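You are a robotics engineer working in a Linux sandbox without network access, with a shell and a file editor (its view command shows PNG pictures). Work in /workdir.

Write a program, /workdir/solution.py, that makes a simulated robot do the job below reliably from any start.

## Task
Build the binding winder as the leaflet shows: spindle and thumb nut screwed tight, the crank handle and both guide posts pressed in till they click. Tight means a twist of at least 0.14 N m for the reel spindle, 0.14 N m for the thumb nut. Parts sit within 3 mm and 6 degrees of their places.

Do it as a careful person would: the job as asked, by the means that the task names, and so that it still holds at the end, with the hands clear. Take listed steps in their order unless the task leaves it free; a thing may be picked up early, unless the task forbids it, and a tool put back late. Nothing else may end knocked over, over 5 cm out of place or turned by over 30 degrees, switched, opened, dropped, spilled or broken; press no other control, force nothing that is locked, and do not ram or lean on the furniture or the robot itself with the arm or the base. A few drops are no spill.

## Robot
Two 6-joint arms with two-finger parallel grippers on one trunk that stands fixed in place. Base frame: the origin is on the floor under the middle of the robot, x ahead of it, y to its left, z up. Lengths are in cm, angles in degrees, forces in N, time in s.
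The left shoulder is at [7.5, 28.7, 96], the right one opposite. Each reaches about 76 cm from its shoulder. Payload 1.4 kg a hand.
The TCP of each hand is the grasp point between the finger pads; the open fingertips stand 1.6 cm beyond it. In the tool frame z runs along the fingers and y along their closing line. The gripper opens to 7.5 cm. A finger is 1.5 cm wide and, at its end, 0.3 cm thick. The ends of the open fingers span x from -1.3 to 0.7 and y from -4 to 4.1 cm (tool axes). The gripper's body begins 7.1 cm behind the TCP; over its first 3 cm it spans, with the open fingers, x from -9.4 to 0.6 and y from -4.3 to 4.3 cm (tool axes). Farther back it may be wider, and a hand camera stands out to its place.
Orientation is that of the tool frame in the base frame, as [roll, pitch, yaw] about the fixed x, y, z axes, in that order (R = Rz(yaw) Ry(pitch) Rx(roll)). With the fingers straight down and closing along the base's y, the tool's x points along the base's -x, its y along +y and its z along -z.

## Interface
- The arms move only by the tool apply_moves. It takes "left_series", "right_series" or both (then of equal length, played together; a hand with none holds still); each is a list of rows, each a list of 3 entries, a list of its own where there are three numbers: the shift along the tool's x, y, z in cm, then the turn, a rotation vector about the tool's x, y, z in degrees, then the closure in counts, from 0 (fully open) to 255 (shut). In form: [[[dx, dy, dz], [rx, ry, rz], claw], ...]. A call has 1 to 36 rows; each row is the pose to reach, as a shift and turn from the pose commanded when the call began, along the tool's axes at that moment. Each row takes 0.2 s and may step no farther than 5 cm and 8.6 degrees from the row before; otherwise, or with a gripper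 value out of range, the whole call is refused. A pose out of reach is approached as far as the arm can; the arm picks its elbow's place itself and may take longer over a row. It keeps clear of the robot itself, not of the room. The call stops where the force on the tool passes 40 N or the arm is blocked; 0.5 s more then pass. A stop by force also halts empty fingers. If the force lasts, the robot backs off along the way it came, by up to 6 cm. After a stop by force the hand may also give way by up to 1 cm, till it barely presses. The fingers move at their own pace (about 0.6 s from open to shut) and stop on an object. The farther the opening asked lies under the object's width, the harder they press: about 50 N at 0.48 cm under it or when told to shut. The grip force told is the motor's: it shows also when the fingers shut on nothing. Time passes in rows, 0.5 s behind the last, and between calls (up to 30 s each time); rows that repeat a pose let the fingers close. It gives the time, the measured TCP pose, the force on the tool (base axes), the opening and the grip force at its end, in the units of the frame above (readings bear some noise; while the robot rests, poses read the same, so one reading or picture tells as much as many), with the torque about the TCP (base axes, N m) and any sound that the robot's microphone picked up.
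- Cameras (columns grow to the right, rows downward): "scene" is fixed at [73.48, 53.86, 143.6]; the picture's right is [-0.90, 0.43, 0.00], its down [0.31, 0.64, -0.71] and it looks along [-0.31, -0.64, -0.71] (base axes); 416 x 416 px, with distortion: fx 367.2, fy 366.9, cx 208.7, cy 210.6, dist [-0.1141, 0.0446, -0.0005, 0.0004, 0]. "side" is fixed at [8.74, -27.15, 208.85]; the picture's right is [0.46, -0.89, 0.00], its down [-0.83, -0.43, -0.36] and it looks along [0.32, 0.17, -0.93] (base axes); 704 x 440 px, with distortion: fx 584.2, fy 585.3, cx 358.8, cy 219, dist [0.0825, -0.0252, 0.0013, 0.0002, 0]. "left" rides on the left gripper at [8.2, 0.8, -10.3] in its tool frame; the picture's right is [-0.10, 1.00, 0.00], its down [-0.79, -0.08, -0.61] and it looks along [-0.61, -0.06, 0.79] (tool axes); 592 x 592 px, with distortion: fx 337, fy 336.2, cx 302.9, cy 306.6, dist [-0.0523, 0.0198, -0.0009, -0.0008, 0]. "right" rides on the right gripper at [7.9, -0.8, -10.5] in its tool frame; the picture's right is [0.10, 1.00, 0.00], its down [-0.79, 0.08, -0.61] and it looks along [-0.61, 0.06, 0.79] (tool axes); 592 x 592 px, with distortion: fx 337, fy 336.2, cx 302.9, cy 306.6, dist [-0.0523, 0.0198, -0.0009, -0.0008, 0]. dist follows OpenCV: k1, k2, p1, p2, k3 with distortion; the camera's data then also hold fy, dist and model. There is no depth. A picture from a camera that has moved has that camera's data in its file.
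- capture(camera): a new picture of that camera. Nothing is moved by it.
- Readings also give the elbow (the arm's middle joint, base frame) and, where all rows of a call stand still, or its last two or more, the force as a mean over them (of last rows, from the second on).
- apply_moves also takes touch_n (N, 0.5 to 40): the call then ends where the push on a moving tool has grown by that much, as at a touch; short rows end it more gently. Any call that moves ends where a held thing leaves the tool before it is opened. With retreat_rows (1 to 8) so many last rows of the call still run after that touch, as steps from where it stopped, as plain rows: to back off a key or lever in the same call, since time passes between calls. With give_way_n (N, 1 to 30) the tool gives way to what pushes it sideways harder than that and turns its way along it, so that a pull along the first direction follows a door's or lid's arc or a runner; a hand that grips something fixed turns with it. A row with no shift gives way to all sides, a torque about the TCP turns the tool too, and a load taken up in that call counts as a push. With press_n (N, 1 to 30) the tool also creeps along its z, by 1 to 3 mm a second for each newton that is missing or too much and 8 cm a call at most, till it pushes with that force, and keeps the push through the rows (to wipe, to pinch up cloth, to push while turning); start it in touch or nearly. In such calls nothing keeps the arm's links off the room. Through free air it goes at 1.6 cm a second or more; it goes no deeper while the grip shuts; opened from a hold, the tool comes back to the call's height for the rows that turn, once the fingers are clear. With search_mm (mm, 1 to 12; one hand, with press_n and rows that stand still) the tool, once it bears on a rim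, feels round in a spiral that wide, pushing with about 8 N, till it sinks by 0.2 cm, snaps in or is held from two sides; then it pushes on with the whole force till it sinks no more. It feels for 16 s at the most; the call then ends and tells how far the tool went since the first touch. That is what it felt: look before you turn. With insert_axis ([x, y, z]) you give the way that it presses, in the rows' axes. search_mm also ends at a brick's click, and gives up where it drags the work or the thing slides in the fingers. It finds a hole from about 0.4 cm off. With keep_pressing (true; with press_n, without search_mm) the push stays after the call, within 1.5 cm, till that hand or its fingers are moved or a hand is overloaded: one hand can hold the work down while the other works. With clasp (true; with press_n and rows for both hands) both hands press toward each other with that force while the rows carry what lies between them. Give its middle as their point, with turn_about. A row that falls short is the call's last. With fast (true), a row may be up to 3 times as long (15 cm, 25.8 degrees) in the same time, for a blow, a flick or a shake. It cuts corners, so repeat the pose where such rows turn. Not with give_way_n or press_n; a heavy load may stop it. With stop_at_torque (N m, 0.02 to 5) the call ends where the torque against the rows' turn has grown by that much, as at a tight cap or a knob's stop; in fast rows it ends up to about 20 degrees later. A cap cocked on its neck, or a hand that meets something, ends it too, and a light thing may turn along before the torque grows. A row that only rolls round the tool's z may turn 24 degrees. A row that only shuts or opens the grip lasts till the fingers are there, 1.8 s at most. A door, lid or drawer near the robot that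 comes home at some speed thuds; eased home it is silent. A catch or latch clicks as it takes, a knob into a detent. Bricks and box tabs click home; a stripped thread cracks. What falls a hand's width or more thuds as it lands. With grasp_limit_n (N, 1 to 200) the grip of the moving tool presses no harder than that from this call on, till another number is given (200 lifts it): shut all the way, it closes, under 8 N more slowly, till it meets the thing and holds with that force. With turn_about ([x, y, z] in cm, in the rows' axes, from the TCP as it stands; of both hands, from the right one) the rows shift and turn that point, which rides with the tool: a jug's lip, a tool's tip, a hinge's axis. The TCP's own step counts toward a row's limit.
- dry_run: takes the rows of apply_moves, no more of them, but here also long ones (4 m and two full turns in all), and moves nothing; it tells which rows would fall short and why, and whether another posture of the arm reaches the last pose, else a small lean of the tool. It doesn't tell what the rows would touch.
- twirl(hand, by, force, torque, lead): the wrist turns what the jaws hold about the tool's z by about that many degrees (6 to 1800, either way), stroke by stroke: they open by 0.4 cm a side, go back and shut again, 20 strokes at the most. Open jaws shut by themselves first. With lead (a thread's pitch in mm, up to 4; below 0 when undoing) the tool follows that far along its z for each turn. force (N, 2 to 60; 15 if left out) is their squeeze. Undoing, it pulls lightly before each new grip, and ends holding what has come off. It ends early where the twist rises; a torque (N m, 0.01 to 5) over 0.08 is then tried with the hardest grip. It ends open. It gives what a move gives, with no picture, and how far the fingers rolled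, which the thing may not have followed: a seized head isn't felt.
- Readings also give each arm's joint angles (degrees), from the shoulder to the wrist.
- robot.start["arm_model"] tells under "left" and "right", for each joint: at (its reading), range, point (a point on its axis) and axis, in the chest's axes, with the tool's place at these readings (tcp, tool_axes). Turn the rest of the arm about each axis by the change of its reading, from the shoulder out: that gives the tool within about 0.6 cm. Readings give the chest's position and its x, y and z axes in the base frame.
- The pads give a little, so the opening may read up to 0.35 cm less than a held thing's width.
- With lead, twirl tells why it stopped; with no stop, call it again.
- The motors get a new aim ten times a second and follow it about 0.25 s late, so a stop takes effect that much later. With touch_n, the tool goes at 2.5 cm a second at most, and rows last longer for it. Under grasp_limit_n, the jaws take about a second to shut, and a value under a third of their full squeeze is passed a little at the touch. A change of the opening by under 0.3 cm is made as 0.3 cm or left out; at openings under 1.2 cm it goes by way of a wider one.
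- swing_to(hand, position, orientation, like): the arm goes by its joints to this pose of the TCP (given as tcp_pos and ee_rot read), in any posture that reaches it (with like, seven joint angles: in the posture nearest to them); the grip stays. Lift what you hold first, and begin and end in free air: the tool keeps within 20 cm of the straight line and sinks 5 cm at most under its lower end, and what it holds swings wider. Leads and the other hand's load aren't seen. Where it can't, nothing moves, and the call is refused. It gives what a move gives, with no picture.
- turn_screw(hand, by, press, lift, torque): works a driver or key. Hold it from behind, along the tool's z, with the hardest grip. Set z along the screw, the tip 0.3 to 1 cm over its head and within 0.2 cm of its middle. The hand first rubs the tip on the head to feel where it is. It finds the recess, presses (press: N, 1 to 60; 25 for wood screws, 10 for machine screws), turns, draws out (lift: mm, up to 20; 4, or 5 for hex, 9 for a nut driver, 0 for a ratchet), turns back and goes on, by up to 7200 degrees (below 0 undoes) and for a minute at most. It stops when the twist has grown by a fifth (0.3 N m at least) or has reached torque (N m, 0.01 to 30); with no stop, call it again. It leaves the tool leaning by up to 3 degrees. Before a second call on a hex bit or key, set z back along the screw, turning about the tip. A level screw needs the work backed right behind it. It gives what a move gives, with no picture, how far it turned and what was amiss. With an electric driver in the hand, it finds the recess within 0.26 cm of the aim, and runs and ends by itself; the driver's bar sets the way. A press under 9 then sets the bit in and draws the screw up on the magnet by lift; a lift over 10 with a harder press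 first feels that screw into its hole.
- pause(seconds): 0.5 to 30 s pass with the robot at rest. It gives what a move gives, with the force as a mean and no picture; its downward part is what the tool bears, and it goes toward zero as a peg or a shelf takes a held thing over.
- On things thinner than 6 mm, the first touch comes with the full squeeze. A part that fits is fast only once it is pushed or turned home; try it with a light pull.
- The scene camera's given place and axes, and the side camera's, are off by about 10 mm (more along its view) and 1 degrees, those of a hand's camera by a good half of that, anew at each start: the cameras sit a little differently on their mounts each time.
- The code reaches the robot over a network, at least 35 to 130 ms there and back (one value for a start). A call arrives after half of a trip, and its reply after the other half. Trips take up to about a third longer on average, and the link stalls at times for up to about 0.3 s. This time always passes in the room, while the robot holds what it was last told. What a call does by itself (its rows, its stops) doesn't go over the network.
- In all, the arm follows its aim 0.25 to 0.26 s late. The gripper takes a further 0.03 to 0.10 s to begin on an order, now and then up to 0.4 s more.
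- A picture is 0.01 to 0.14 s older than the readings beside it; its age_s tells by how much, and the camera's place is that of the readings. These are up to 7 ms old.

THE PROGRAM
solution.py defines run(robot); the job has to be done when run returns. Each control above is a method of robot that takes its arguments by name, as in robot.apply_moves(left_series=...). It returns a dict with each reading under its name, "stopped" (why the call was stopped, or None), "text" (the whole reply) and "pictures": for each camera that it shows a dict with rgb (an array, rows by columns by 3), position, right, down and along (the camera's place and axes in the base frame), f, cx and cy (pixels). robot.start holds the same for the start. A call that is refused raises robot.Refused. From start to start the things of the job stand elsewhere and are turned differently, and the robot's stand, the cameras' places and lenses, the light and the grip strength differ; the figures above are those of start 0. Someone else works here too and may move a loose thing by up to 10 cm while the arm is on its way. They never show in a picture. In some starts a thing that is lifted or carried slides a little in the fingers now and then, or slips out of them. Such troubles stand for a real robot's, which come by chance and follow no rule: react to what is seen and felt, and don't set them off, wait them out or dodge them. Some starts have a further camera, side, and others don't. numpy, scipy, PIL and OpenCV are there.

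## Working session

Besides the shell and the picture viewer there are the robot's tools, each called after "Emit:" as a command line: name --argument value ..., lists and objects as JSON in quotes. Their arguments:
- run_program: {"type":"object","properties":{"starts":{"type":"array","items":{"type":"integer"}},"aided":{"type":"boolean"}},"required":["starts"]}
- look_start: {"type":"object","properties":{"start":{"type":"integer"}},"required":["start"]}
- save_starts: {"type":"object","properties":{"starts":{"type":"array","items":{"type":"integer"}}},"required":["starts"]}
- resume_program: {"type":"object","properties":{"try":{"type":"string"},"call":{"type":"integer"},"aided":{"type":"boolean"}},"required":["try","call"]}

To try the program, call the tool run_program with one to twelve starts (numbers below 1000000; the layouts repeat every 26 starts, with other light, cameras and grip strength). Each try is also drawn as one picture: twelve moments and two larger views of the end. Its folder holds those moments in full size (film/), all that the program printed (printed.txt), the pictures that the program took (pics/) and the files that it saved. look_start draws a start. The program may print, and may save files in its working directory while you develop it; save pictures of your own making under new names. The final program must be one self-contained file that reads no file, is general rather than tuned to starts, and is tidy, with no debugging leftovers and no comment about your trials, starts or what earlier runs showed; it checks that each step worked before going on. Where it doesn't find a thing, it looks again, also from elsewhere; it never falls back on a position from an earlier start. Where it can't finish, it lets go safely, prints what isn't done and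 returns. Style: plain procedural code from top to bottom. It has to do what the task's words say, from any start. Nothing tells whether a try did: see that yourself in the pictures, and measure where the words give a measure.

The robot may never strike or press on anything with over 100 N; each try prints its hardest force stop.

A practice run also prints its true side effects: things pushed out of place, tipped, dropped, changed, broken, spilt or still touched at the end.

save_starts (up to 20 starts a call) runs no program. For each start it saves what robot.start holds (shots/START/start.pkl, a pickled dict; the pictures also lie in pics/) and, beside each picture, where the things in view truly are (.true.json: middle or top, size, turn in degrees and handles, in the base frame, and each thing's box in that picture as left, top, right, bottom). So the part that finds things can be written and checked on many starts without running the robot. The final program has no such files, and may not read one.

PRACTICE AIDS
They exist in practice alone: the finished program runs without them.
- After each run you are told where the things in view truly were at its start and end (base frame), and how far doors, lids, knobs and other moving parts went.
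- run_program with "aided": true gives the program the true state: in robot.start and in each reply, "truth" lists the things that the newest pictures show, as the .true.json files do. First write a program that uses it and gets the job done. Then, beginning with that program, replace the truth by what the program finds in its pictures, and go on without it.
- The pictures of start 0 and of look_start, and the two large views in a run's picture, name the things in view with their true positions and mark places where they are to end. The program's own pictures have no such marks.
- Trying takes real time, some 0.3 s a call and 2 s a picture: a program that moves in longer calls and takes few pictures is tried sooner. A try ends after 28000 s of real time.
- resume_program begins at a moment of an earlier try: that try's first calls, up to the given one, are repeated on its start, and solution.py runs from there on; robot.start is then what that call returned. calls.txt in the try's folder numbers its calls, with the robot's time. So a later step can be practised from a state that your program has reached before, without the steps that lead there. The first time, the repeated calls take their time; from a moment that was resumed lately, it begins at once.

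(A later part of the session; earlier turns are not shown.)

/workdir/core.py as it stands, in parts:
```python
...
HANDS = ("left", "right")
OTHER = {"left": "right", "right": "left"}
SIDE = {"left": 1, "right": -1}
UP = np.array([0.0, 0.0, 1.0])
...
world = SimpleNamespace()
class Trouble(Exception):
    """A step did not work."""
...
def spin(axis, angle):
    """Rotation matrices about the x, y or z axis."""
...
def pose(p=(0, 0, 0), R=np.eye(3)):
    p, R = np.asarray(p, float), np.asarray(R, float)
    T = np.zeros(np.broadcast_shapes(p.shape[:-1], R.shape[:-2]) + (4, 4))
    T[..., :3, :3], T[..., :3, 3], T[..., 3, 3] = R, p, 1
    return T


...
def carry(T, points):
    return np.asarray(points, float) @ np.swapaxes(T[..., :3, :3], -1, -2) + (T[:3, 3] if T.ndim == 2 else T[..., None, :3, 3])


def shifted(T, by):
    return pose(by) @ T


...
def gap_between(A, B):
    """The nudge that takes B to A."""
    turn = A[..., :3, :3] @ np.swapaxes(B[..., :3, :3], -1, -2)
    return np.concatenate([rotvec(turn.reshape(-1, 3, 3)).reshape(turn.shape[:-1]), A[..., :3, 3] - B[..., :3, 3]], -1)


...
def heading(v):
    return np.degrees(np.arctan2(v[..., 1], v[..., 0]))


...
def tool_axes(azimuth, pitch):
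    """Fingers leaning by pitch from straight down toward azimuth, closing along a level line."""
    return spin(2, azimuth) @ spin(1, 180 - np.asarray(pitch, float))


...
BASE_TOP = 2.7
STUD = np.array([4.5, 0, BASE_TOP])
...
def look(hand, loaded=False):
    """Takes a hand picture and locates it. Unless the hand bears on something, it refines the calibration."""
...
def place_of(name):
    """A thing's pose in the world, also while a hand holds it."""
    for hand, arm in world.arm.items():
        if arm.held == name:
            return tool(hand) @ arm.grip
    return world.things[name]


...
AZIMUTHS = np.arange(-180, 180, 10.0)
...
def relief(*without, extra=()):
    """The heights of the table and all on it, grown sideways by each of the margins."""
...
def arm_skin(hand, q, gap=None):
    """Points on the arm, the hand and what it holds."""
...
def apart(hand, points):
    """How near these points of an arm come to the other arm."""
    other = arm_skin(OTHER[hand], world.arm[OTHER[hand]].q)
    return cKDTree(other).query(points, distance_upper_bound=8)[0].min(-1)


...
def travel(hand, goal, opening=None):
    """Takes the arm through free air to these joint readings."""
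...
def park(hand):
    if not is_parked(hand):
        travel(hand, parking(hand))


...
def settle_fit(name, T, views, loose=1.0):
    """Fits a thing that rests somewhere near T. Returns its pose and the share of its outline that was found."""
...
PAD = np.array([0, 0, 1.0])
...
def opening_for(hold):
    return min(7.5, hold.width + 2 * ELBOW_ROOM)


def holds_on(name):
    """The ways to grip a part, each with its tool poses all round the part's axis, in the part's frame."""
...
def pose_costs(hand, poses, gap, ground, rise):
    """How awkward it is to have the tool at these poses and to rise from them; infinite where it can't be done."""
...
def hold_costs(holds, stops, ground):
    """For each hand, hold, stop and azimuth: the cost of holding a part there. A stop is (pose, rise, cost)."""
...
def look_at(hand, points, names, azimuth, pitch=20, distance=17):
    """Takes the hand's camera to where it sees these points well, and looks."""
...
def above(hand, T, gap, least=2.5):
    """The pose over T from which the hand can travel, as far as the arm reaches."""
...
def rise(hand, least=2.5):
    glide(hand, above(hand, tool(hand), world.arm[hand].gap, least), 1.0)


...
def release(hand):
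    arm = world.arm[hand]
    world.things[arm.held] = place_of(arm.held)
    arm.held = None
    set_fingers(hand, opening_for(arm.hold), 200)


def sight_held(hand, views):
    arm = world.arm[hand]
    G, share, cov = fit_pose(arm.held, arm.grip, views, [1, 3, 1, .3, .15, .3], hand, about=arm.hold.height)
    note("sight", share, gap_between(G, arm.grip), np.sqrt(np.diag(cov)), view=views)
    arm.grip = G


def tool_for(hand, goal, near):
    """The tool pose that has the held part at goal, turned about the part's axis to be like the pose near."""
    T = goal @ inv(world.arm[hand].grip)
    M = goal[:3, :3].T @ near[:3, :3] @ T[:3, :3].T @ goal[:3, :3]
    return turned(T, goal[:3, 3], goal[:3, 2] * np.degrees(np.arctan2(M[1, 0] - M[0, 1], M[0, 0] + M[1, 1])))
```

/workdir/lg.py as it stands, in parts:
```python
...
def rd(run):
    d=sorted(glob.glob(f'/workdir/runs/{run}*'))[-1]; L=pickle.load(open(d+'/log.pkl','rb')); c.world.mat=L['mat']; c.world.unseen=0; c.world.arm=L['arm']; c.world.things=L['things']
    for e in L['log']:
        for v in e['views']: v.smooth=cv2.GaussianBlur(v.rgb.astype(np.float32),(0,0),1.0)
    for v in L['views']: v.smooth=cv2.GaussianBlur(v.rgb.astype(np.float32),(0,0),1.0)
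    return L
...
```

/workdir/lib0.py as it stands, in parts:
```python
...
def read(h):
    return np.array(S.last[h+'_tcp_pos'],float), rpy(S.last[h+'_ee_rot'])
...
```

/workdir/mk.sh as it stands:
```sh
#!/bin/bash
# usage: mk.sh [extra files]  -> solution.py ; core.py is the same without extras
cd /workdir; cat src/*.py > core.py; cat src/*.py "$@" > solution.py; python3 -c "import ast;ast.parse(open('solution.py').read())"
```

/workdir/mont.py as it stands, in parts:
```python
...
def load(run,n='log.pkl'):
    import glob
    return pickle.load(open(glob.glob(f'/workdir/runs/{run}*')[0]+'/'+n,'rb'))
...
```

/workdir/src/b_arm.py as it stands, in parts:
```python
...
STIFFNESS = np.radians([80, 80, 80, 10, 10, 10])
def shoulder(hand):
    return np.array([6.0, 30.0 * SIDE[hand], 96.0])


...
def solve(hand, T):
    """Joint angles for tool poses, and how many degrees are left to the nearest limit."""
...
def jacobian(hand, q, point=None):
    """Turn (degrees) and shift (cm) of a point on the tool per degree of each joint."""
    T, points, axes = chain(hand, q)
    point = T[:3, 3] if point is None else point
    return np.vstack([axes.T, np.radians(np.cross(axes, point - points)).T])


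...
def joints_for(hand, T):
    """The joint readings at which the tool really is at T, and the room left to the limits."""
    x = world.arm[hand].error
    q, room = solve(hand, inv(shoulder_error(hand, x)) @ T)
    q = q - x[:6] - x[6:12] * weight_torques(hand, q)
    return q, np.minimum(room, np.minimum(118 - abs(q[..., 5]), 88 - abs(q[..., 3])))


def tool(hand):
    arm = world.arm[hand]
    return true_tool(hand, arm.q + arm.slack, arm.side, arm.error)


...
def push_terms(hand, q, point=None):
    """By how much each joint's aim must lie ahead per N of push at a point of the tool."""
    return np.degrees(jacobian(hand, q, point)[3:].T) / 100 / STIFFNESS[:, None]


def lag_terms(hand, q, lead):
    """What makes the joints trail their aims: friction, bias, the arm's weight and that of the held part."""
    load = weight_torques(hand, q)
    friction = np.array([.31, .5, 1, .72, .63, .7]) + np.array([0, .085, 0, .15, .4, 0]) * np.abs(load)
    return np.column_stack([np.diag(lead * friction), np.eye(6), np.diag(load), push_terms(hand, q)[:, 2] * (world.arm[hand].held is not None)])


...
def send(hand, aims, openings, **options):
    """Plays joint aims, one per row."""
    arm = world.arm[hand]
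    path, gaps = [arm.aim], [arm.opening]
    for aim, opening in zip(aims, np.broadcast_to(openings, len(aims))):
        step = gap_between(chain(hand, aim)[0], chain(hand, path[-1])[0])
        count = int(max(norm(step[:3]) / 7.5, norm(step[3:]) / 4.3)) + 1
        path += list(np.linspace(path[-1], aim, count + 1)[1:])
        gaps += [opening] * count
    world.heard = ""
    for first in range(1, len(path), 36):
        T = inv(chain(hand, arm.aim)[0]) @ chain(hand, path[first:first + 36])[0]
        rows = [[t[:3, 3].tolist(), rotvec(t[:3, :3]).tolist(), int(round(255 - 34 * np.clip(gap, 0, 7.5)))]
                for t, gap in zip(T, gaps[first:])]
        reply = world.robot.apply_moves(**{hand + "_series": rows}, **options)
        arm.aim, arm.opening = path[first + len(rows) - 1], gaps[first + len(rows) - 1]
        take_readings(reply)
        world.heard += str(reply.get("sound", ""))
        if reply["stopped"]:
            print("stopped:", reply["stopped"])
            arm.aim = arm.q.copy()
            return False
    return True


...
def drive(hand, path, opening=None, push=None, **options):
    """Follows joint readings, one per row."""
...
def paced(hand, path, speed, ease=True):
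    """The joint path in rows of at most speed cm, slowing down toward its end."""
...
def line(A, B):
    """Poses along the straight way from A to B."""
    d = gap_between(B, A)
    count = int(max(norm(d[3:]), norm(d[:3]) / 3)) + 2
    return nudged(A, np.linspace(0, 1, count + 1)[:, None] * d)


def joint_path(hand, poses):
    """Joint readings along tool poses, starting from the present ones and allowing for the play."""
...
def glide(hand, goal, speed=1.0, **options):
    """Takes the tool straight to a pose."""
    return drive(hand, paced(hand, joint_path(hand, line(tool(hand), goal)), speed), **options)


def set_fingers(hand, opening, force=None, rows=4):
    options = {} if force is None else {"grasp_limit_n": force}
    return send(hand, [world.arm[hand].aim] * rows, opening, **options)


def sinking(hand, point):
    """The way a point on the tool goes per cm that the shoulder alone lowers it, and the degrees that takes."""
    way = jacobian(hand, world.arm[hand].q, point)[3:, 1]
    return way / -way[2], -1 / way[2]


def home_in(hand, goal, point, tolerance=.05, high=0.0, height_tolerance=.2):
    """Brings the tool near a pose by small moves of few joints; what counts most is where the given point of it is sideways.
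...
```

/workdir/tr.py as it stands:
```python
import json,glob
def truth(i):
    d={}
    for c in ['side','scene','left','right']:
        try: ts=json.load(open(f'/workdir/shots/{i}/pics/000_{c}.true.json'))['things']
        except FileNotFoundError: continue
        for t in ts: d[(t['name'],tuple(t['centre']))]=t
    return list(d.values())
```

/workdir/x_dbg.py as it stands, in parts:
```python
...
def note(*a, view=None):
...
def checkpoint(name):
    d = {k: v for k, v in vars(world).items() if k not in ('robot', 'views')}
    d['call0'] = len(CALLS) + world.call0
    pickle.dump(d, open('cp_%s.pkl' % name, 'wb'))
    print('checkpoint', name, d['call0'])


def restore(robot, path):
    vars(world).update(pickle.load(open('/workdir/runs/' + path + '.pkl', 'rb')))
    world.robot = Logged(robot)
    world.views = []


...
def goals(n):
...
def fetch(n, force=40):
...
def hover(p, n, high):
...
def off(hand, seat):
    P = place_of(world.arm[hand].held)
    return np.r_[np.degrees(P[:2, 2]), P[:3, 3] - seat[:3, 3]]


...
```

```bash
cd /workdir && python3 - <<'E'
p='src/b_arm.py'; s=open(p).read()
s=s.replace('''            arm.aim = arm.q.copy()
''','''            for each in world.arm.values():
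                each.aim = each.q.copy()
''')
open(p,'w').write(s)
E
cat > src/j_screw.py <<'E'


# ---------------------------------------------------------------- screwing

def around(T, axis, angles):
    """The pose T turned about the upright line through a point."""
    return pose(axis, spin(2, angles)) @ pose(-np.asarray(axis)) @ T


def arc_room(hand, T, axis, gap, name):
    """How far the tool can turn from T about that line, clockwise and back."""
    angles = np.arange(-250, 251, 5.0)
    poses = around(T, axis, angles)
    free = np.isfinite(pose_costs(hand, poses, gap, relief(name), 1))
    q = joints_for(hand, poses)[0]
    free &= apart(hand, arm_skin(hand, q, gap)) > 2.5
    free[1:] &= np.abs(np.diff(q, axis=0)).max(1) < 25
    return 5.0 * np.argmin(np.r_[free[49::-1], False]), 5.0 * np.argmin(np.r_[free[51:], False])


def turn_about(hand, T, axis, by, push=0.0, speed=2.5, **options):
    """Turns the tool, which is near T, about that line while it pushes down."""
    poses = around(T, axis, np.linspace(0, by, int(abs(by) / 4) + 2))
    path = paced(hand, joint_path(hand, poses), speed)
    return drive(hand, path, push=-push * UP if push else None, **options)
E
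cat > x_e.py <<'E'


def tr(part):
    return [(t['centre'], t['yaw'], t['tilt']) for t in world.truth if part in t['name']]


def main(robot):
    restore(robot, '012_start11/cp_survey')
    p = fetch('spindle')
    h = p.hand; arm = world.arm[h]; o = OTHER[h]
    seat = goals('spindle')[0][0]; A = seat[:3, 3]
    T = tool_for(h, shifted(seat, 1.4 * UP), p.tool)
    cw, ccw = arc_room(h, T, A, 1.2, 'spindle')
    note('arc', cw, ccw)
    p.tool = around(T, A, ccw - 10)
    world.plan = p
    hover(p, 'spindle', 2.4)
    note('off', off(h, seat), tr('spindle'))
    checkpoint('hover')
    for k in range(2):
        mouth = shifted(seat, 1.4 * UP)
        T = tool_for(h, mouth, tool(h))
        n = home_in(h, T, mouth[:3, 3], .04, .4)
        vs = [look(o), look(h)]
        sight_held(h, vs)
        note('home', n, off(h, seat), tr('spindle'))
    checkpoint('near')
    q0 = arm.q.copy(); deg = sinking(h, A + 1.4 * UP)[1]
    for d in (.4, .7, 1.0):
        drive(h, q0 + np.outer([d - .2, d - .1, d], [0, deg, 0, 0, 0, 0]), push=np.zeros(3))
        v = look(o)
        note('down', d, off(h, seat), np.array(world.reply[h + '_force']), tr('spindle'), world.heard, view=v)
    checkpoint('down')
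    T = tool_for(h, shifted(seat, off(h, seat)[4] * UP), tool(h))
    cw, ccw = arc_room(h, T, A, 1.2, 'spindle')
    note('arc', cw, ccw)
    for k in range(3):
        turn_about(h, around(T, A, -k * cw / 3), A, -cw / 3, 4)
        v = look(o)
        note('turn', off(h, seat), np.array(world.reply[h + '_force']), tr('spindle'), tr('winder base'), world.heard, view=v)
    checkpoint('turned')
    release(h)
    v = look(o)
    note('released', tr('spindle'), world.heard, view=v)
E
./mk.sh x_dbg.py x_e.py
```

```text
(no output)
```

Emit:
resume_program --try "012_start11" --call 44 --aided true

```text
start 11: the program ran to its end; ended at 184 s after 39 calls; force stops 0; side effects: none; picture: runs/013_start11/film.png
truly, at the start (base frame, cm): spacer ring middle [33.3, -4.8, 74.7], turned 90.0 degrees; teal reel flange middle [53.5, 13.0, 75.1], turned -170.0 degrees; pink binding roll middle [42.3, 21.5, 77.2], turned -93.0 degrees; cream reel flange middle [51.2, -38.5, 75.5], turned -90.0 degrees; reel spindle middle [37.0, 0.2, 75.5], turned -165.0 degrees; thumb nut middle [40.6, -17.6, 75.0], turned 80.0 degrees; crank handle middle [44.1, -25.6, 75.1], turned -161.0 degrees; guide post middle [38.2, -27.3, 80.3], turned -90.0 degrees; guide post middle [38.2, -31.5, 80.3], turned -90.0 degrees; post block middle [38.2, -31.5, 75.2], turned -90.0 degrees; blue class mat middle [48.2, -8.0, 74.1], turned -90.0 degrees; winder base middle [51.7, -8.0, 76.3], turned -90.0 degrees
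truly, at the end (base frame, cm): spacer ring middle [33.3, -4.8, 74.7], turned 90.0 degrees; teal reel flange middle [53.5, 13.0, 75.1], turned -170.0 degrees; pink binding roll middle [42.3, 21.5, 77.2], turned -93.0 degrees; cream reel flange middle [51.2, -38.5, 75.5], turned -90.0 degrees; reel spindle middle [51.7, -12.5, 83.8], turned -60.0 degrees; thumb nut middle [40.6, -17.6, 75.0], turned 80.0 degrees; crank handle middle [44.1, -25.6, 75.1], turned -161.0 degrees; guide post middle [38.2, -27.3, 80.3], turned -90.0 degrees; guide post middle [38.2, -31.5, 80.3], turned -90.0 degrees; winder base middle [51.7, -8.0, 76.3], turned -90.0 degrees; blue class mat middle [48.2, -8.0, 74.1], turned -90.0 degrees; post block middle [38.2, -31.5, 75.2], turned -90.0 degrees; leaflet middle [79.4, -4.3, 87.3], turned -89.0 degrees
44 plan spindle right -45.00 4.00 True 2.21
47 pick spindle 0.51 [ 0.05 -0.01  0.29 -0.02  0.01  0.01]
48 over [-0.12  0.43  0.3  -0.28 -0.07  0.04]
50 at 2 [-0.02 -0.25  0.01  0.02  0.01  0.1 ]
51 shut 1.08 34.80 [-0.18 -0.01 -0.36  0.04 -0.02  0.09]
53 held 0.54 [ 0.03 -0.48  0.03 -0.15  0.02 -0.11] 1.08
53 arc 25.00 5.00
60 sight 0.63 [-0.01 -0.16 -0.01 -0.11  0.03  0.03] [0.72 0.35 0.7  0.04 0.01 0.02]
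60 base 1.00 [ 0.01  0.01 -0.01 -0.03 -0.    0.02] [np.True_, np.True_]
60 off [ 0.38  0.38 -0.1  -0.23  1.76] [([51.6, -12.6, 84.8], -41.0, 1)]
checkpoint hover 60
65 sight 0.56 [ 0.33 -0.08  0.34 -0.06 -0.09 -0.04] [0.72 0.25 0.7  0.03 0.01 0.02]
65 home 3 [ 0.48 -0.43 -0.01 -0.07  1.73] [([51.8, -12.5, 84.8], -41.0, 2)]
69 sight 0.63 [-0.27 -0.15 -0.28  0.05  0.07 -0.07] [0.72 0.28 0.7  0.03 0.01 0.02]
69 home 2 [-0.71 -0.69  0.28  0.01  1.9 ] [([51.9, -12.5, 84.9], -41.0, 2)]
checkpoint near 69
71 down 0.40 [-0.24 -0.69  0.13  0.    1.55] [-3.8  0.1  0.3] [([51.8, -12.5, 84.6], -41.0, 2)] 
73 down 0.70 [ 0.12 -0.67  0.02  0.    1.32] [-6.   0.4  1.6] [([51.8, -12.5, 84.4], -41.0, 2)] 
75 down 1.00 [ 0.2  -0.65  0.03 -0.    1.3 ] [-7.4  0.   2. ] [([51.8, -12.5, 84.4], -41.0, 2)] 
checkpoint down 75
75 arc 20.00 10.00
77 turn [ 0.15  0.29 -0.07 -0.21  0.7 ] [ 6.5 -1.2 -0.8] [([51.7, -12.5, 83.8], -47.0, 0)] [([51.7, -8.0, 76.3], -90.0, 0)] 
79 turn [ 0.16  0.56 -0.1  -0.2   0.74] [ 5.3 -0.9 -0.9] [([51.7, -12.5, 83.8], -53.0, 0)] [([51.7, -8.0, 76.3], -90.0, 0)] 
81 turn [ 0.29  0.65 -0.11 -0.23  0.73] [ 5.  -1.3 -0.7] [([51.7, -12.5, 83.8], -60.0, 0)] [([51.7, -8.0, 76.3], -90.0, 0)] 
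checkpoint turned 81
83 released [([51.7, -12.5, 83.8], -60.0, 0)]
```

```bash
cd /workdir && python3 lg.py 013 down,turn,released 4 4 330 nodraw; python3 - <<'E'
from lg import *
L=rd('013')
for k,x in enumerate(L['calls']):
    r=x['reply']
    ex=[(a,b) for a,b in r.items() if not a.startswith(('left_','right_','chest')) and a not in('text','clock','truth','stopped')]
    if 26<k<38 and x['name']!='capture': print(k+45,ex,r['right_joint angles'],r['right_ft_torque'])
E
```

```text
72 [("right joints allow a turn about the tool's z of", [30.0, -210.0])] [2.3, 58.9, 0.0, 70.2, 53.3, 42.7, 85.1] [-0.11, -0.05, 0.0]
74 [("right joints allow a turn about the tool's z of", [30.0, -210.0])] [2.3, 59.1, 0.0, 70.1, 53.5, 42.8, 85.1] [-0.1, -0.05, 0.01]
76 [("right joints allow a turn about the tool's z of", [20.0, -220.0])] [2.5, 53.0, 0.0, 82.8, 39.3, 44.0, 95.3] [0.39, -0.03, 0.06]
78 [("right joints allow a turn about the tool's z of", [10.0, -230.0])] [3.0, 48.1, 0.0, 92.7, 27.4, 45.3, 105.0] [0.28, -0.02, 0.05]
80 [("right joints allow a turn about the tool's z of", [0.0, -240.0])] [3.6, 44.1, 0.0, 101.2, 16.4, 47.3, 114.6] [0.33, -0.03, 0.08]
82 [("right joints allow a turn about the tool's z of", [0.0, -240.0])] [3.5, 44.1, 0.0, 101.1, 16.3, 47.1, 114.6] [0.02, 0.0, -0.02]
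```

View /workdir/v/a.png

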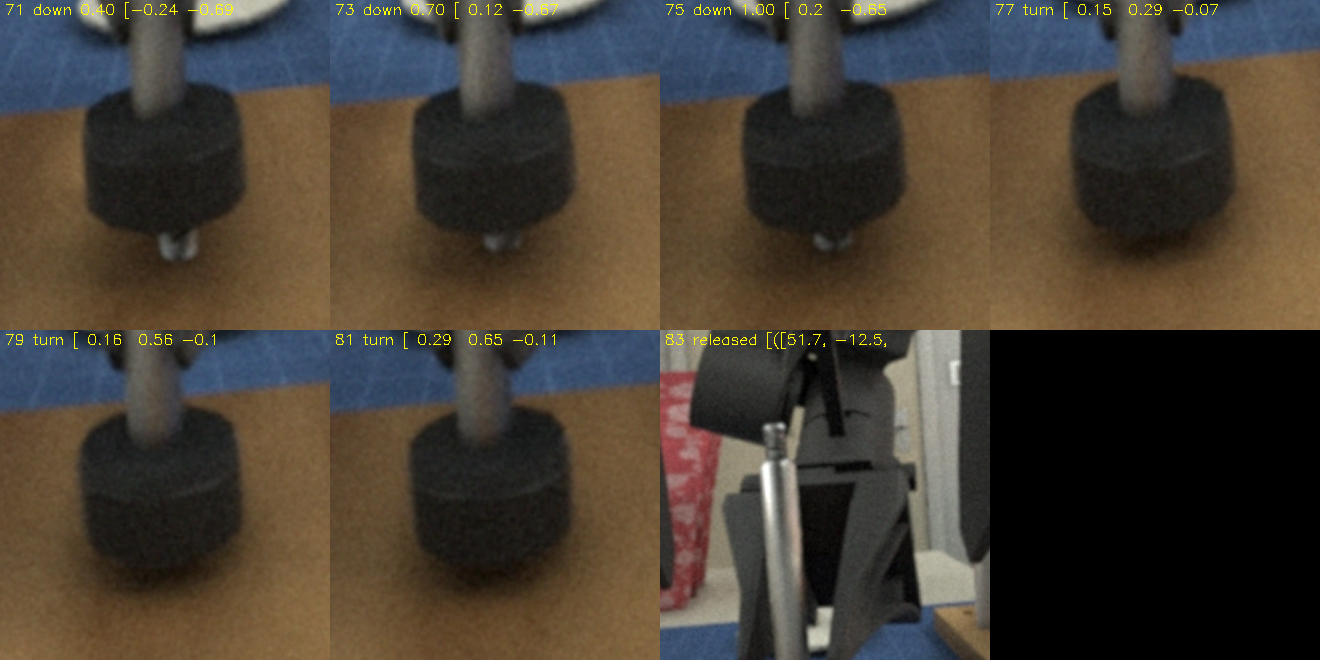

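```bash
cd /workdir && cat >> src/j_screw.py <<'E'


def plan_strokes(name):
    """The hand, the hold and the first tool pose of the longest easy clockwise stroke, and its angle."""
    T, holds = world.things[name], holds_on(name)
    table = hold_costs(holds, [(T, 1, 0)], relief(name))[:, :, 0, ::-1]
    best = (0, None)
    for h, i, a in zip(*np.nonzero(np.isfinite(table))):
        costs = np.roll(table[h, i], -a)[:20]
        steps = np.arange(len(costs))
        worth = (10 * steps / (1 + steps / 25) - 8 * np.maximum.accumulate(costs) + 100)[1:]
        if worth.max() > best[0]:
            best = (worth.max(), SimpleNamespace(hand=HANDS[h], hold=holds[i], tool=T @ holds[i].poses[-1 - a], by=10.0 * (1 + worth.argmax())))
    if best[1] is None:
        raise Trouble("no hand can turn the " + name)
    return best[1]
E
cat > x_e.py <<'E'


def tr(part):
    return [(t['centre'], t['yaw'], t['tilt']) for t in world.truth if part in t['name']]


def twist(h, A):
    arm = world.arm[h]
    r = arm.aim - arm.q - lag_terms(h, arm.q, arm.lead) @ arm.lag
    dq = np.linalg.solve(jacobian(h, arm.q, A), [0, 0, -1, 0, 0, 0])
    return float((r * STIFFNESS) @ dq)


def main(robot):
    restore(robot, '013_start11/cp_turned')
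    h = 'right'
    release(h)
    rise(h)
    park('left')
    seat = goals('spindle')[0][0]; A = seat[:3, 3]
    world.things['spindle'] = shifted(seat, .8 * UP)
    p = plan_strokes('spindle'); h = p.hand; arm = world.arm[h]; world.plan = p
    gap = opening_for(p.hold)
    note('plan', h, p.hold.pitch, p.hold.height, p.by)
    travel(h, joints_for(h, above(h, p.tool, gap))[0], gap)
    look(h)
    glide(h, p.tool, .6)
    checkpoint('ready')
    for k in range(14):
        n = home_in(h, p.tool, carry(p.tool, PAD), .2, height_tolerance=.3)
        set_fingers(h, 0, 12, 7)
        g = arm.gap, world.reply[h + '_grasp_force']
        turn_about(h, p.tool, A, -p.by, 2)
        note('stroke', k, n, g, 'tw', twist(h, A), gap_between(tool(h), around(p.tool, A, -p.by)), tr('spindle'), tr('winder base')[0][1], world.heard)
        set_fingers(h, gap, 200)
        turn_about(h, around(p.tool, A, -p.by), A, p.by, 0, 3.5)
        checkpoint('s%d' % k)
E
sed -i "s/    print('checkpoint', name, d\['call0'\])/    print('cp', name, d['call0'], end='; ')/" x_dbg.py; ./mk.sh x_dbg.py x_e.py
```

```text
(no output)
```

Emit:
resume_program --try "013_start11" --call 81 --aided true

```text
start 11: the program ran to its end; ended at 549 s after 84 calls; force stops 0; side effects: none; picture: runs/014_start11/film.png
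truly, at the start (base frame, cm): spacer ring middle [33.3, -4.8, 74.7], turned 90.0 degrees; teal reel flange middle [53.5, 13.0, 75.1], turned -170.0 degrees; pink binding roll middle [42.3, 21.5, 77.2], turned -93.0 degrees; cream reel flange middle [51.2, -38.5, 75.5], turned -90.0 degrees; reel spindle middle [37.0, 0.2, 75.5], turned -165.0 degrees; thumb nut middle [40.6, -17.6, 75.0], turned 80.0 degrees; crank handle middle [44.1, -25.6, 75.1], turned -161.0 degrees; guide post middle [38.2, -27.3, 80.3], turned -90.0 degrees; guide post middle [38.2, -31.5, 80.3], turned -90.0 degrees; post block middle [38.2, -31.5, 75.2], turned -90.0 degrees; blue class mat middle [48.2, -8.0, 74.1], turned -90.0 degrees; winder base middle [51.7, -8.0, 76.3], turned -90.0 degrees
truly, at the end (base frame, cm): spacer ring middle [33.3, -4.8, 74.7], turned 90.0 degrees; teal reel flange middle [53.5, 13.0, 75.1], turned -170.0 degrees; pink binding roll middle [42.3, 21.5, 77.2], turned -93.0 degrees; cream reel flange middle [51.2, -38.5, 75.5], turned -90.0 degrees; reel spindle middle [51.7, -12.5, 83.1], turned -23.0 degrees; thumb nut middle [40.6, -17.6, 75.0], turned 80.0 degrees; crank handle middle [44.1, -25.6, 75.1], turned -161.0 degrees; guide post middle [38.2, -27.3, 80.3], turned -90.0 degrees; guide post middle [38.2, -31.5, 80.3], turned -90.0 degrees; winder base middle [51.7, -8.0, 76.3], turned -90.0 degrees; blue class mat middle [48.2, -8.0, 74.1], turned -90.0 degrees; post block middle [38.2, -31.5, 75.2], turned -90.0 degrees; leaflet middle [79.4, -4.3, 87.3], turned -89.0 degrees
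85 plan right 10.00 6.50 190.00
cp ready 89; 92 stroke 0 0 (1.15, 10.0) tw 0.05 [-0.21  0.39 -0.04 -0.2  -0.17 -0.55] [([51.7, -12.5, 83.8], 112.0, 0)] -90.00 
cp s0 94; 98 stroke 1 1 (1.15, 13.2) tw 0.10 [-0.03  0.22  0.38 -0.14 -0.13 -0.05] [([51.7, -12.5, 83.7], -78.0, 0)] -90.00 
cp s1 100; 104 stroke 2 1 (1.15, 14.2) tw 0.06 [-0.    0.17  0.2  -0.09 -0.08 -0.14] [([51.7, -12.5, 83.6], 95.0, 0)] -90.00 
cp s2 106; 110 stroke 3 1 (1.15, 15.5) tw 0.09 [-0.19  0.05  0.28 -0.04 -0.18 -0.18] [([51.7, -12.5, 83.6], -95.0, 0)] -90.00 
cp s3 112; 116 stroke 4 1 (1.15, 15.3) tw 0.04 [ 0.03  0.06  0.05 -0.05 -0.07 -0.11] [([51.7, -12.5, 83.5], 76.0, 0)] -90.00 
cp s4 118; 121 stroke 5 0 (1.15, 14.9) tw 0.06 [ 0.03  0.03  0.11 -0.02 -0.16 -0.13] [([51.7, -12.5, 83.4], -113.0, 0)] -90.00 
cp s5 123; 126 stroke 6 0 (1.12, 25.6) tw 0.08 [ 0.01  0.24  0.23 -0.02 -0.15 -0.21] [([51.7, -12.5, 83.4], 57.0, 0)] -90.00 
cp s6 128; 131 stroke 7 0 (1.15, 16.5) tw 0.10 [-0.08  0.08  0.4  -0.04 -0.11 -0.11] [([51.7, -12.5, 83.3], -131.0, 0)] -90.00 
cp s7 133; 136 stroke 8 0 (1.12, 24.4) tw 0.07 [ 0.03  0.07  0.2  -0.   -0.15 -0.15] [([51.7, -12.5, 83.2], 39.0, 0)] -90.00 
cp s8 138; 143 stroke 9 2 (1.15, 7.7) tw 0.08 [-0.15 -0.02  0.25 -0.01 -0.11 -0.16] [([51.7, -12.5, 83.2], -149.0, 0)] -90.00 
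cp s9 145; 148 stroke 10 0 (1.15, 12.9) tw 0.05 [ 0.    0.11  0.08 -0.06 -0.13 -0.13] [([51.7, -12.5, 83.1], 22.0, 0)] -90.00 
cp s10 150; 153 stroke 11 0 (1.15, 14.0) tw 0.10 [-0.01  0.14  0.46 -0.04 -0.03 -0.2 ] [([51.7, -12.5, 83.1], -22.0, 0)] -90.00 
cp s11 155; 158 stroke 12 0 (1.15, 14.5) tw 0.10 [-0.12  0.18  0.37 -0.02 -0.14 -0.25] [([51.7, -12.5, 83.1], -22.0, 0)] -90.00 
cp s12 160; 163 stroke 13 0 (1.15, 14.3) tw 0.11 [-0.07  0.33  0.48 -0.02 -0.15 -0.23] [([51.7, -12.5, 83.1], -23.0, 0)] -90.00 
cp s13 165;
```

```bash
cd /workdir && python3 - <<'E'
s=open('x_e.py').read()
s=s[:s.index('def main')]+'''def main(robot):
    restore(robot, '014_start11/cp_s11')
    p = world.plan; h = p.hand; arm = world.arm[h]
    seat = goals('spindle')[0][0]; A = seat[:3, 3]
    gap = opening_for(p.hold)
    T = around(p.tool, A, -70)
    turn_about(h, p.tool, A, -70)
    for f in (20, 30, 40, 200):
        n = home_in(h, T, carry(T, PAD), .1, height_tolerance=.2)
        set_fingers(h, 0, f, 7)
        out = []
        for k in range(4):
            turn_about(h, around(T, A, -10 * k), A, -10, 0, 1)
            out.append('%.2f/%.2f/%d/%d' % (twist(h, A), world.reply[h + '_ft_torque'][2], tr('spindle')[0][1], tr('winder base')[0][1]) + world.heard)
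        note(f, arm.gap, world.reply[h + '_grasp_force'], *out)
        set_fingers(h, gap, 200)
        note(tr('spindle'), tr('winder base'))
        turn_about(h, around(T, A, -40), A, 40, 0, 3.5)
    checkpoint('shaft')
    hold = [x for x in holds_on('spindle') if x.width > 3 and x.pitch == 10][0]
    T = shifted(T, (hold.height + .5 - p.hold.height) * UP)
    set_fingers(h, 5.2, 200)
    glide(h, T, .5)
    for f in (10, 20, 40, 200):
        n = home_in(h, T, carry(T, PAD), .1, height_tolerance=.2)
        set_fingers(h, 0, f, 7)
        out = []
        for k in range(4):
            turn_about(h, around(T, A, -5 * k), A, -5, 0, 1)
            out.append('%.2f/%.2f/%d/%d' % (twist(h, A), world.reply[h + '_ft_torque'][2], tr('spindle')[0][1], tr('winder base')[0][1]) + world.heard)
        note(f, arm.gap, world.reply[h + '_grasp_force'], *out)
        set_fingers(h, 5.2, 200)
        note(tr('spindle'), tr('winder base'))
        turn_about(h, around(T, A, -20), A, 20, 0, 3.5)
'''
open('x_e.py','w').write(s)
E
./mk.sh x_dbg.py x_e.py
```

```text
(no output)
```

Emit:
resume_program --try "014_start11" --call 155 --aided true

```text
start 11: the program crashed; ended at 580 s after 30 calls; force stops 0; side effects: none; picture: runs/015_start11/film.png
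truly, at the start (base frame, cm): spacer ring middle [33.3, -4.8, 74.7], turned 90.0 degrees; teal reel flange middle [53.5, 13.0, 75.1], turned -170.0 degrees; pink binding roll middle [42.3, 21.5, 77.2], turned -93.0 degrees; cream reel flange middle [51.2, -38.5, 75.5], turned -90.0 degrees; reel spindle middle [37.0, 0.2, 75.5], turned -165.0 degrees; thumb nut middle [40.6, -17.6, 75.0], turned 80.0 degrees; crank handle middle [44.1, -25.6, 75.1], turned -161.0 degrees; guide post middle [38.2, -27.3, 80.3], turned -90.0 degrees; guide post middle [38.2, -31.5, 80.3], turned -90.0 degrees; post block middle [38.2, -31.5, 75.2], turned -90.0 degrees; blue class mat middle [48.2, -8.0, 74.1], turned -90.0 degrees; winder base middle [51.7, -8.0, 76.3], turned -90.0 degrees
truly, at the end (base frame, cm): spacer ring middle [33.3, -4.8, 74.7], turned 90.0 degrees; teal reel flange middle [53.5, 13.0, 75.1], turned -170.0 degrees; pink binding roll middle [42.3, 21.5, 77.2], turned -93.0 degrees; cream reel flange middle [51.2, -38.5, 75.5], turned -90.0 degrees; reel spindle middle [51.5, -12.5, 83.1], turned -42.0 degrees; thumb nut middle [40.6, -17.6, 75.0], turned 80.0 degrees; crank handle middle [44.1, -25.6, 75.1], turned -161.0 degrees; guide post middle [38.2, -27.3, 80.3], turned -90.0 degrees; guide post middle [38.2, -31.5, 80.3], turned -90.0 degrees; winder base middle [51.5, -8.0, 76.3], turned -91.0 degrees; blue class mat middle [48.2, -8.0, 74.1], turned -90.0 degrees; post block middle [38.2, -31.5, 75.2], turned -90.0 degrees; leaflet middle [79.4, -4.3, 87.3], turned -89.0 degrees
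162 20 1.15 18.00 0.10/0.12/-22/-90 0.07/0.17/-22/-90 0.06/0.11/-24/-90 0.04/0.16/-24/-90
163 [([51.7, -12.5, 83.1], -24.0, 0)] [([51.7, -8.0, 76.3], -90.0, 0)]
169 30 1.12 28.70 0.07/0.15/-27/-90 0.08/0.17/-27/-90 0.09/0.16/-27/-90 0.01/0.17/-27/-90
170 [([51.7, -12.5, 83.1], -27.0, 0)] [([51.7, -8.0, 76.3], -90.0, 0)]
176 40 1.12 35.90 0.09/0.17/-28/-90 0.06/0.17/-28/-90 0.11/0.22/-29/-90 -0.01/0.15/-29/-90
177 [([51.7, -12.5, 83.1], -29.0, 0)] [([51.7, -8.0, 76.3], -90.0, 0)]
183 200 1.08 59.20 0.13/0.28/-35/-90 0.18/0.33/-41/-90 0.00/0.17/-41/-90 0.03/0.21/-42/-91
184 [([51.5, -12.5, 83.1], -42.0, 0)] [([51.5, -8.0, 76.3], -91.0, 0)]
cp shaft 185; Traceback (most recent call last):
  File "<frozen runpy>", line 203, in _run_module_as_main
  File "<frozen runpy>", line 88, in _run_code
  File "solution.py", line 1483, in run
    main(robot)
    ~~~~^^^^^^^
  File "solution.py", line 1518, in main
    hold = [x for x in holds_on('spindle') if x.width > 3 and x.pitch == 10][0]
           ~~~~~~~~~~~~~~~~~~~~~~~~~~~~~~~~~~~~~~~~~~~~~~~~~~~~~~~~~~~~~~~~~^^^
IndexError: list index out of range
```

```bash
cd /workdir && python3 - <<'E'
s=open('x_e.py').read()
s=s[:s.index('def main')]+'''def extra():
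    return [(a, b) for a, b in world.reply.items() if not a.startswith(('left_', 'right_', 'chest', 'left j', 'right j', 'stop')) and a not in ('text', 'clock', 'truth', 'pictures')]


def press_base(o, f=12):
    arm = world.arm[o]
    P = carry(world.things['base'], (-8, 0, BASE_TOP))
    T = pose(P, tool_axes(heading(P - shoulder(o)) - 10 * SIDE[o], 30)) @ pose((-.55, 0, -1.55))
    travel(o, joints_for(o, shifted(T, 3 * UP))[0], 0)
    glide(o, shifted(T, -.1 * UP), .4)
    qc = arm.q.copy(); arm.lead[:] = 0
    send(o, [qc + lag_terms(o, qc, 0 * qc) @ arm.lag + push_terms(o, qc, P) @ (-x * UP) for x in np.linspace(0, f, 6)[1:]], 0)
    note('press', world.reply[o + '_force'])


def main(robot):
    restore(robot, '014_start11/cp_s11')
    p = world.plan; h = p.hand; arm = world.arm[h]
    seat = goals('spindle')[0][0]; A = seat[:3, 3]
    world.things['spindle'] = seat
    print([(x.pitch) for x in holds_on('spindle') if x.width > 3])
    rise(h, 7)
    press_base('left')
    holds = [x for x in holds_on('spindle') if x.width > 3]
    tab = hold_costs(holds, [(seat, 1, 0)], relief('spindle'))[1, :, 0]
    for i, x in enumerate(holds):
        for a in range(36):
            if np.isfinite(tab[i, a]) and apart(h, arm_skin(h, joints_for(h, seat @ x.poses[a])[0], 5.2)) < 4:
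                tab[i, a] = np.inf
    tab = np.max([np.roll(tab, k, 1) for k in range(5)], axis=0)
    i, a = np.unravel_index(tab.argmin(), tab.shape)
    T = seat @ holds[i].poses[a]
    note('hub', holds[i].pitch, AZIMUTHS[a], tab.min())
    travel(h, joints_for(h, above(h, T, 5.2))[0], 5.2)
    look(h)
    glide(h, T, .6)
    checkpoint('hub')
    for tq in (0, .05, .1, .15, .2, .3, .45, .7, 1.0, 1.5):
        home_in(h, T, carry(T, PAD), .1, height_tolerance=.2)
        if tq:
            set_fingers(h, 0, 200, 7)
        ok = turn_about(h, T, A, -35, 0, .5, stop_at_torque=tq or .05)
        note(tq, ok, 'turn %.0f' % gap_between(tool(h), T)[2], 'tw', twist(h, A), world.reply[h + '_ft_torque'][2], tr('spindle')[0][1], tr('winder base')[0][:2], extra())
        set_fingers(h, 5.2, 200)
        note(tr('spindle')[0][1], 'lag', arm.aim - arm.q, world.reply['left_force'])
        glide(h, T, 1)
'''
open('x_e.py','w').write(s)
E
./mk.sh x_dbg.py x_e.py
```

```text
(no output)
```

Emit:
resume_program --try "014_start11" --call 155 --aided true

```text
start 11: the program ran to its end; ended at 720 s after 66 calls; force stops 0; side effects: none; picture: runs/016_start11/film.png
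truly, at the start (base frame, cm): spacer ring middle [33.3, -4.8, 74.7], turned 90.0 degrees; teal reel flange middle [53.5, 13.0, 75.1], turned -170.0 degrees; pink binding roll middle [42.3, 21.5, 77.2], turned -93.0 degrees; cream reel flange middle [51.2, -38.5, 75.5], turned -90.0 degrees; reel spindle middle [37.0, 0.2, 75.5], turned -165.0 degrees; thumb nut middle [40.6, -17.6, 75.0], turned 80.0 degrees; crank handle middle [44.1, -25.6, 75.1], turned -161.0 degrees; guide post middle [38.2, -27.3, 80.3], turned -90.0 degrees; guide post middle [38.2, -31.5, 80.3], turned -90.0 degrees; post block middle [38.2, -31.5, 75.2], turned -90.0 degrees; blue class mat middle [48.2, -8.0, 74.1], turned -90.0 degrees; winder base middle [51.7, -8.0, 76.3], turned -90.0 degrees
truly, at the end (base frame, cm): spacer ring middle [33.3, -4.8, 74.7], turned 90.0 degrees; teal reel flange middle [53.5, 13.0, 75.1], turned -170.0 degrees; pink binding roll middle [42.3, 21.5, 77.2], turned -93.0 degrees; cream reel flange middle [51.2, -38.5, 75.5], turned -90.0 degrees; reel spindle middle [50.7, -10.0, 83.1], turned -102.0 degrees; thumb nut middle [39.7, -17.2, 75.0], turned 96.0 degrees; crank handle middle [44.1, -25.5, 75.2], turned -160.0 degrees; guide post middle [38.2, -27.3, 80.3], turned -90.0 degrees; guide post middle [38.2, -31.5, 80.3], turned -90.0 degrees; winder base middle [54.6, -7.8, 76.3], turned -151.0 degrees; blue class mat middle [48.2, -7.9, 74.1], turned -90.0 degrees; post block middle [38.2, -31.5, 75.2], turned -90.0 degrees; leaflet middle [79.4, -4.3, 87.3], turned -89.0 degrees
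.0), np.float64(55.0), np.float64(60.0), np.float64(65.0), np.float64(70.0), np.float64(75.0), np.float64(80.0), np.float64(85.0), np.float64(90.0), np.float64(95.0), np.float64(100.0), np.float64(105.0), np.float64(110.0), np.float64(115.0), np.float64(120.0), np.float64(125.0), np.float64(130.0), np.float64(135.0), np.float64(140.0), np.float64(145.0), np.float64(150.0)]
162 press [1.8, -0.4, 10.6]
162 hub 55.00 -180.00 4.74
cp hub 166; 169 0 True turn -35 tw 0.63 0.06 -22.00 ([51.7, -8.0, 76.3], -90.0) []
170 -22.00 lag [ 0.4  -1.57  0.73 -1.08 -0.89  1.05] [2.0, -0.1, 10.8]
stopped: stopped in row 7 (right hand): the torque grew by the amount asked; the commanded pose is now the measured one
174 0.05 False turn -3 tw -2.09 0.04 -25.00 ([51.7, -8.0, 76.3], -90.0) []
175 -25.00 lag [-0.02 -0.    0.   -0.01 -0.01  0.  ] [-0.4, 1.0, 1.6]
stopped: stopped in row 10 (right hand): the torque grew by the amount asked; the commanded pose is now the measured one
179 0.10 False turn -4 tw -2.02 0.15 -30.00 ([51.7, -8.0, 76.3], -90.0) []
180 -30.00 lag [ 0.01 -0.03  0.06 -0.24 -0.08  0.19] [0.9, 0.0, 0.9]
stopped: stopped in row 23 (right hand): the torque grew by the amount asked; the commanded pose is now the measured one
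184 0.15 False turn -12 tw -1.67 0.35 -42.00 ([51.7, -8.0, 76.3], -90.0) []
185 -41.00 lag [ 0.05 -0.03  0.01 -0.01 -0.01  0.02] [0.4, 0.1, 0.8]
stopped: stopped in row 5 (right hand): the torque grew by the amount asked; the commanded pose is now the measured one
189 0.20 False turn -1 tw -2.20 0.25 -42.00 ([51.6, -8.1, 76.3], -91.0) []
190 -42.00 lag [ 0.03 -0.02  0.25 -0.81 -0.01  0.22] [-1.0, 0.2, 0.7]
stopped: stopped in row 5 (right hand): the torque grew by the amount asked; the commanded pose is now the measured one
194 0.30 False turn 1 tw -2.36 0.35 -42.00 ([51.6, -8.1, 76.3], -91.0) []
195 -42.00 lag [ 0.03  0.   -0.01 -0.01 -0.01  0.01] [0.2, 0.7, -0.4]
200 0.45 True turn -32 tw 1.22 0.69 -73.00 ([53.4, -8.0, 76.3], -122.0) []
201 -73.00 lag [ 0.1  -1.48  0.71 -1.54 -0.79  0.61] [-0.1, -0.2, -0.3]
207 0.70 True turn -31 tw 0.82 0.74 -100.00 ([55.0, -8.3, 76.3], -148.0) []
208 -100.00 lag [-0.21 -1.42  0.3  -1.5  -1.13  0.35] [0.2, 0.1, -1.0]
213 1.00 True turn -35 tw 0.23 0.05 -100.00 ([55.0, -8.1, 76.3], -149.0) []
214 -101.00 lag [ 1.11 -1.05  0.77  0.96  2.27  0.94] [1.1, 0.4, 0.3]
219 1.50 True turn -35 tw -0.07 0.06 -101.00 ([54.9, -7.9, 76.3], -149.0) []
220 -102.00 lag [ 0.92 -1.19  0.66  0.68  2.38  0.72] [-0.4, -0.8, -0.7]
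```

```bash
cd /workdir && python3 -c "
from tr import truth
print([[t['yaw'] for t in truth(i) if 'cream' in t['name']] for i in range(26)])
import pickle
print([round(pickle.load(open(f'shots/{i}/start.pkl','rb'))['left_grasp_force'],1) for i in range(3)])
"
cat > src/k_fit_on.py <<'E'


# ---------------------------------------------------------------- fitting a held part onto its place

def height_over(hand, seat):
    return place_of(world.arm[hand].held)[2, 3] - seat[2, 3]


def lower(hand, seat, height, near, speed=.4, push=0.0):
    """Takes the held part along the seat's axis to a height over the seat."""
    start = tool_for(hand, shifted(seat, height_over(hand, seat) * UP), near)
    poses = line(start, tool_for(hand, shifted(seat, height * UP), near))
    return drive(hand, paced(hand, joint_path(hand, poses), speed), push=-push * UP)


def stir(hand, seat, height, near, radius, push, turn=5):
    """Circles the held part about the seat's axis, turning it to and fro while it bears down lightly."""
    phase = np.linspace(0, 4 * np.pi, 31)
    reach = radius * np.minimum(1, np.minimum(phase, phase[::-1]) / np.pi)
    poses = around(tool_for(hand, shifted(seat, height * UP), near), seat[:3, 3], turn * np.sin(.5 * phase))
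    poses = pose(np.column_stack([reach * np.cos(phase), reach * np.sin(phase), 0 * phase])) @ poses
    return drive(hand, joint_path(hand, poses), push=-push * UP)
E
cat > x_e.py <<'E'
NM = dict(spacer='spacer', teal='teal', roll='roll', cream='cream', nut='nut', crank='crank', post1='guide post', post2='guide post', spindle='spindle', base='winder base')


def tr(n):
    return [(t['centre'], t['yaw'], t['tilt']) for t in world.truth if NM[n] in t['name']]


def watch(p, n, seat):
    hand = p.hand
    T = tool(hand)
    P = place_of(n)
    points = carry(P, [(0, 0, 0), (0, 0, -1), (0, 0, p.hold.height)])
    az = heading(-T[:3, 0] * np.cos(np.radians(p.hold.pitch)) + T[:3, 2] * np.sin(np.radians(p.hold.pitch)))
    vs = [look(hand)]
    vs += look_at(OTHER[hand], points, [n, 'spindle', 'base'], az + 85 * SIDE[hand], 35)
    sight_held(hand, vs)
    return vs


def main(robot):
    restore(robot, '015_start11/cp_shaft')
    rise('right', 7)
    vs = look_at('left', carry(world.things['base'], STUD), ['base', 'spindle'], -40, 20, 25)
    world.things['base'] = settle_fit('base', world.things['base'], vs)[0]
    world.things['spindle'] = goals('spindle')[0][0]
    park('right'); park('left')
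    for n, mouth, top in (('spacer', 8.9, 10.15), ('teal', 8.0, 9.25), ('roll', 1.25, 8.92), ('cream', 2.75, 4.0)):
        p = fetch(n); h = p.hand; world.plan = p
        seat = goals(n)[0][0]
        T = tool_for(h, shifted(seat, top * UP), p.tool)
        travel(h, joints_for(h, shifted(T, 2 * UP))[0])
        glide(h, shifted(T, .8 * UP), .4)
        watch(p, n, seat)
        k = home_in(h, T, seat[:3, 3] + top * UP, .06, .4)
        note('home', k, off(h, seat), tr(n))
        checkpoint(n + '_near')
        lower(h, seat, mouth - .6, T, .25)
        v = look(OTHER[h])
        note('low', off(h, seat), world.reply[h + '_force'], tr(n), view=v)
        for r in (.1, .2, .3, .4):
            if height_over(h, seat) < mouth - .35:
                break
            stir(h, seat, mouth - .1, T, r, 2)
            note('stir', r, off(h, seat), world.reply[h + '_force'], tr(n))
        lower(h, seat, p.goal[2, 3] - seat[2, 3] + .1, T, .5)
        note('end', p.goal[2, 3] - seat[2, 3], off(h, seat), world.reply[h + '_force'], tr(n), view=look(OTHER[h]))
        release(h)
        note('released', tr(n), tr('base'), world.heard)
        world.things[n] = seat
        rise(h); park(OTHER[h]); park(h)
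        checkpoint(n + '_done')
E
./mk.sh x_dbg.py x_e.py
```

```text
[[-90.0], [-174.0], [-110.0], [-90.0], [178.0], [162.0], [94.0], [-109.0], [95.0], [-156.0], [-90.0], [-90.0], [-116.0], [12.0], [-26.0], [-8.0], [96.0], [-90.0], [-16.0], [-18.0], [-161.0], [-4.0], [-90.0], [-90.0], [-90.0], [176.0]]
[0.1, 0.1, 0.0]
```

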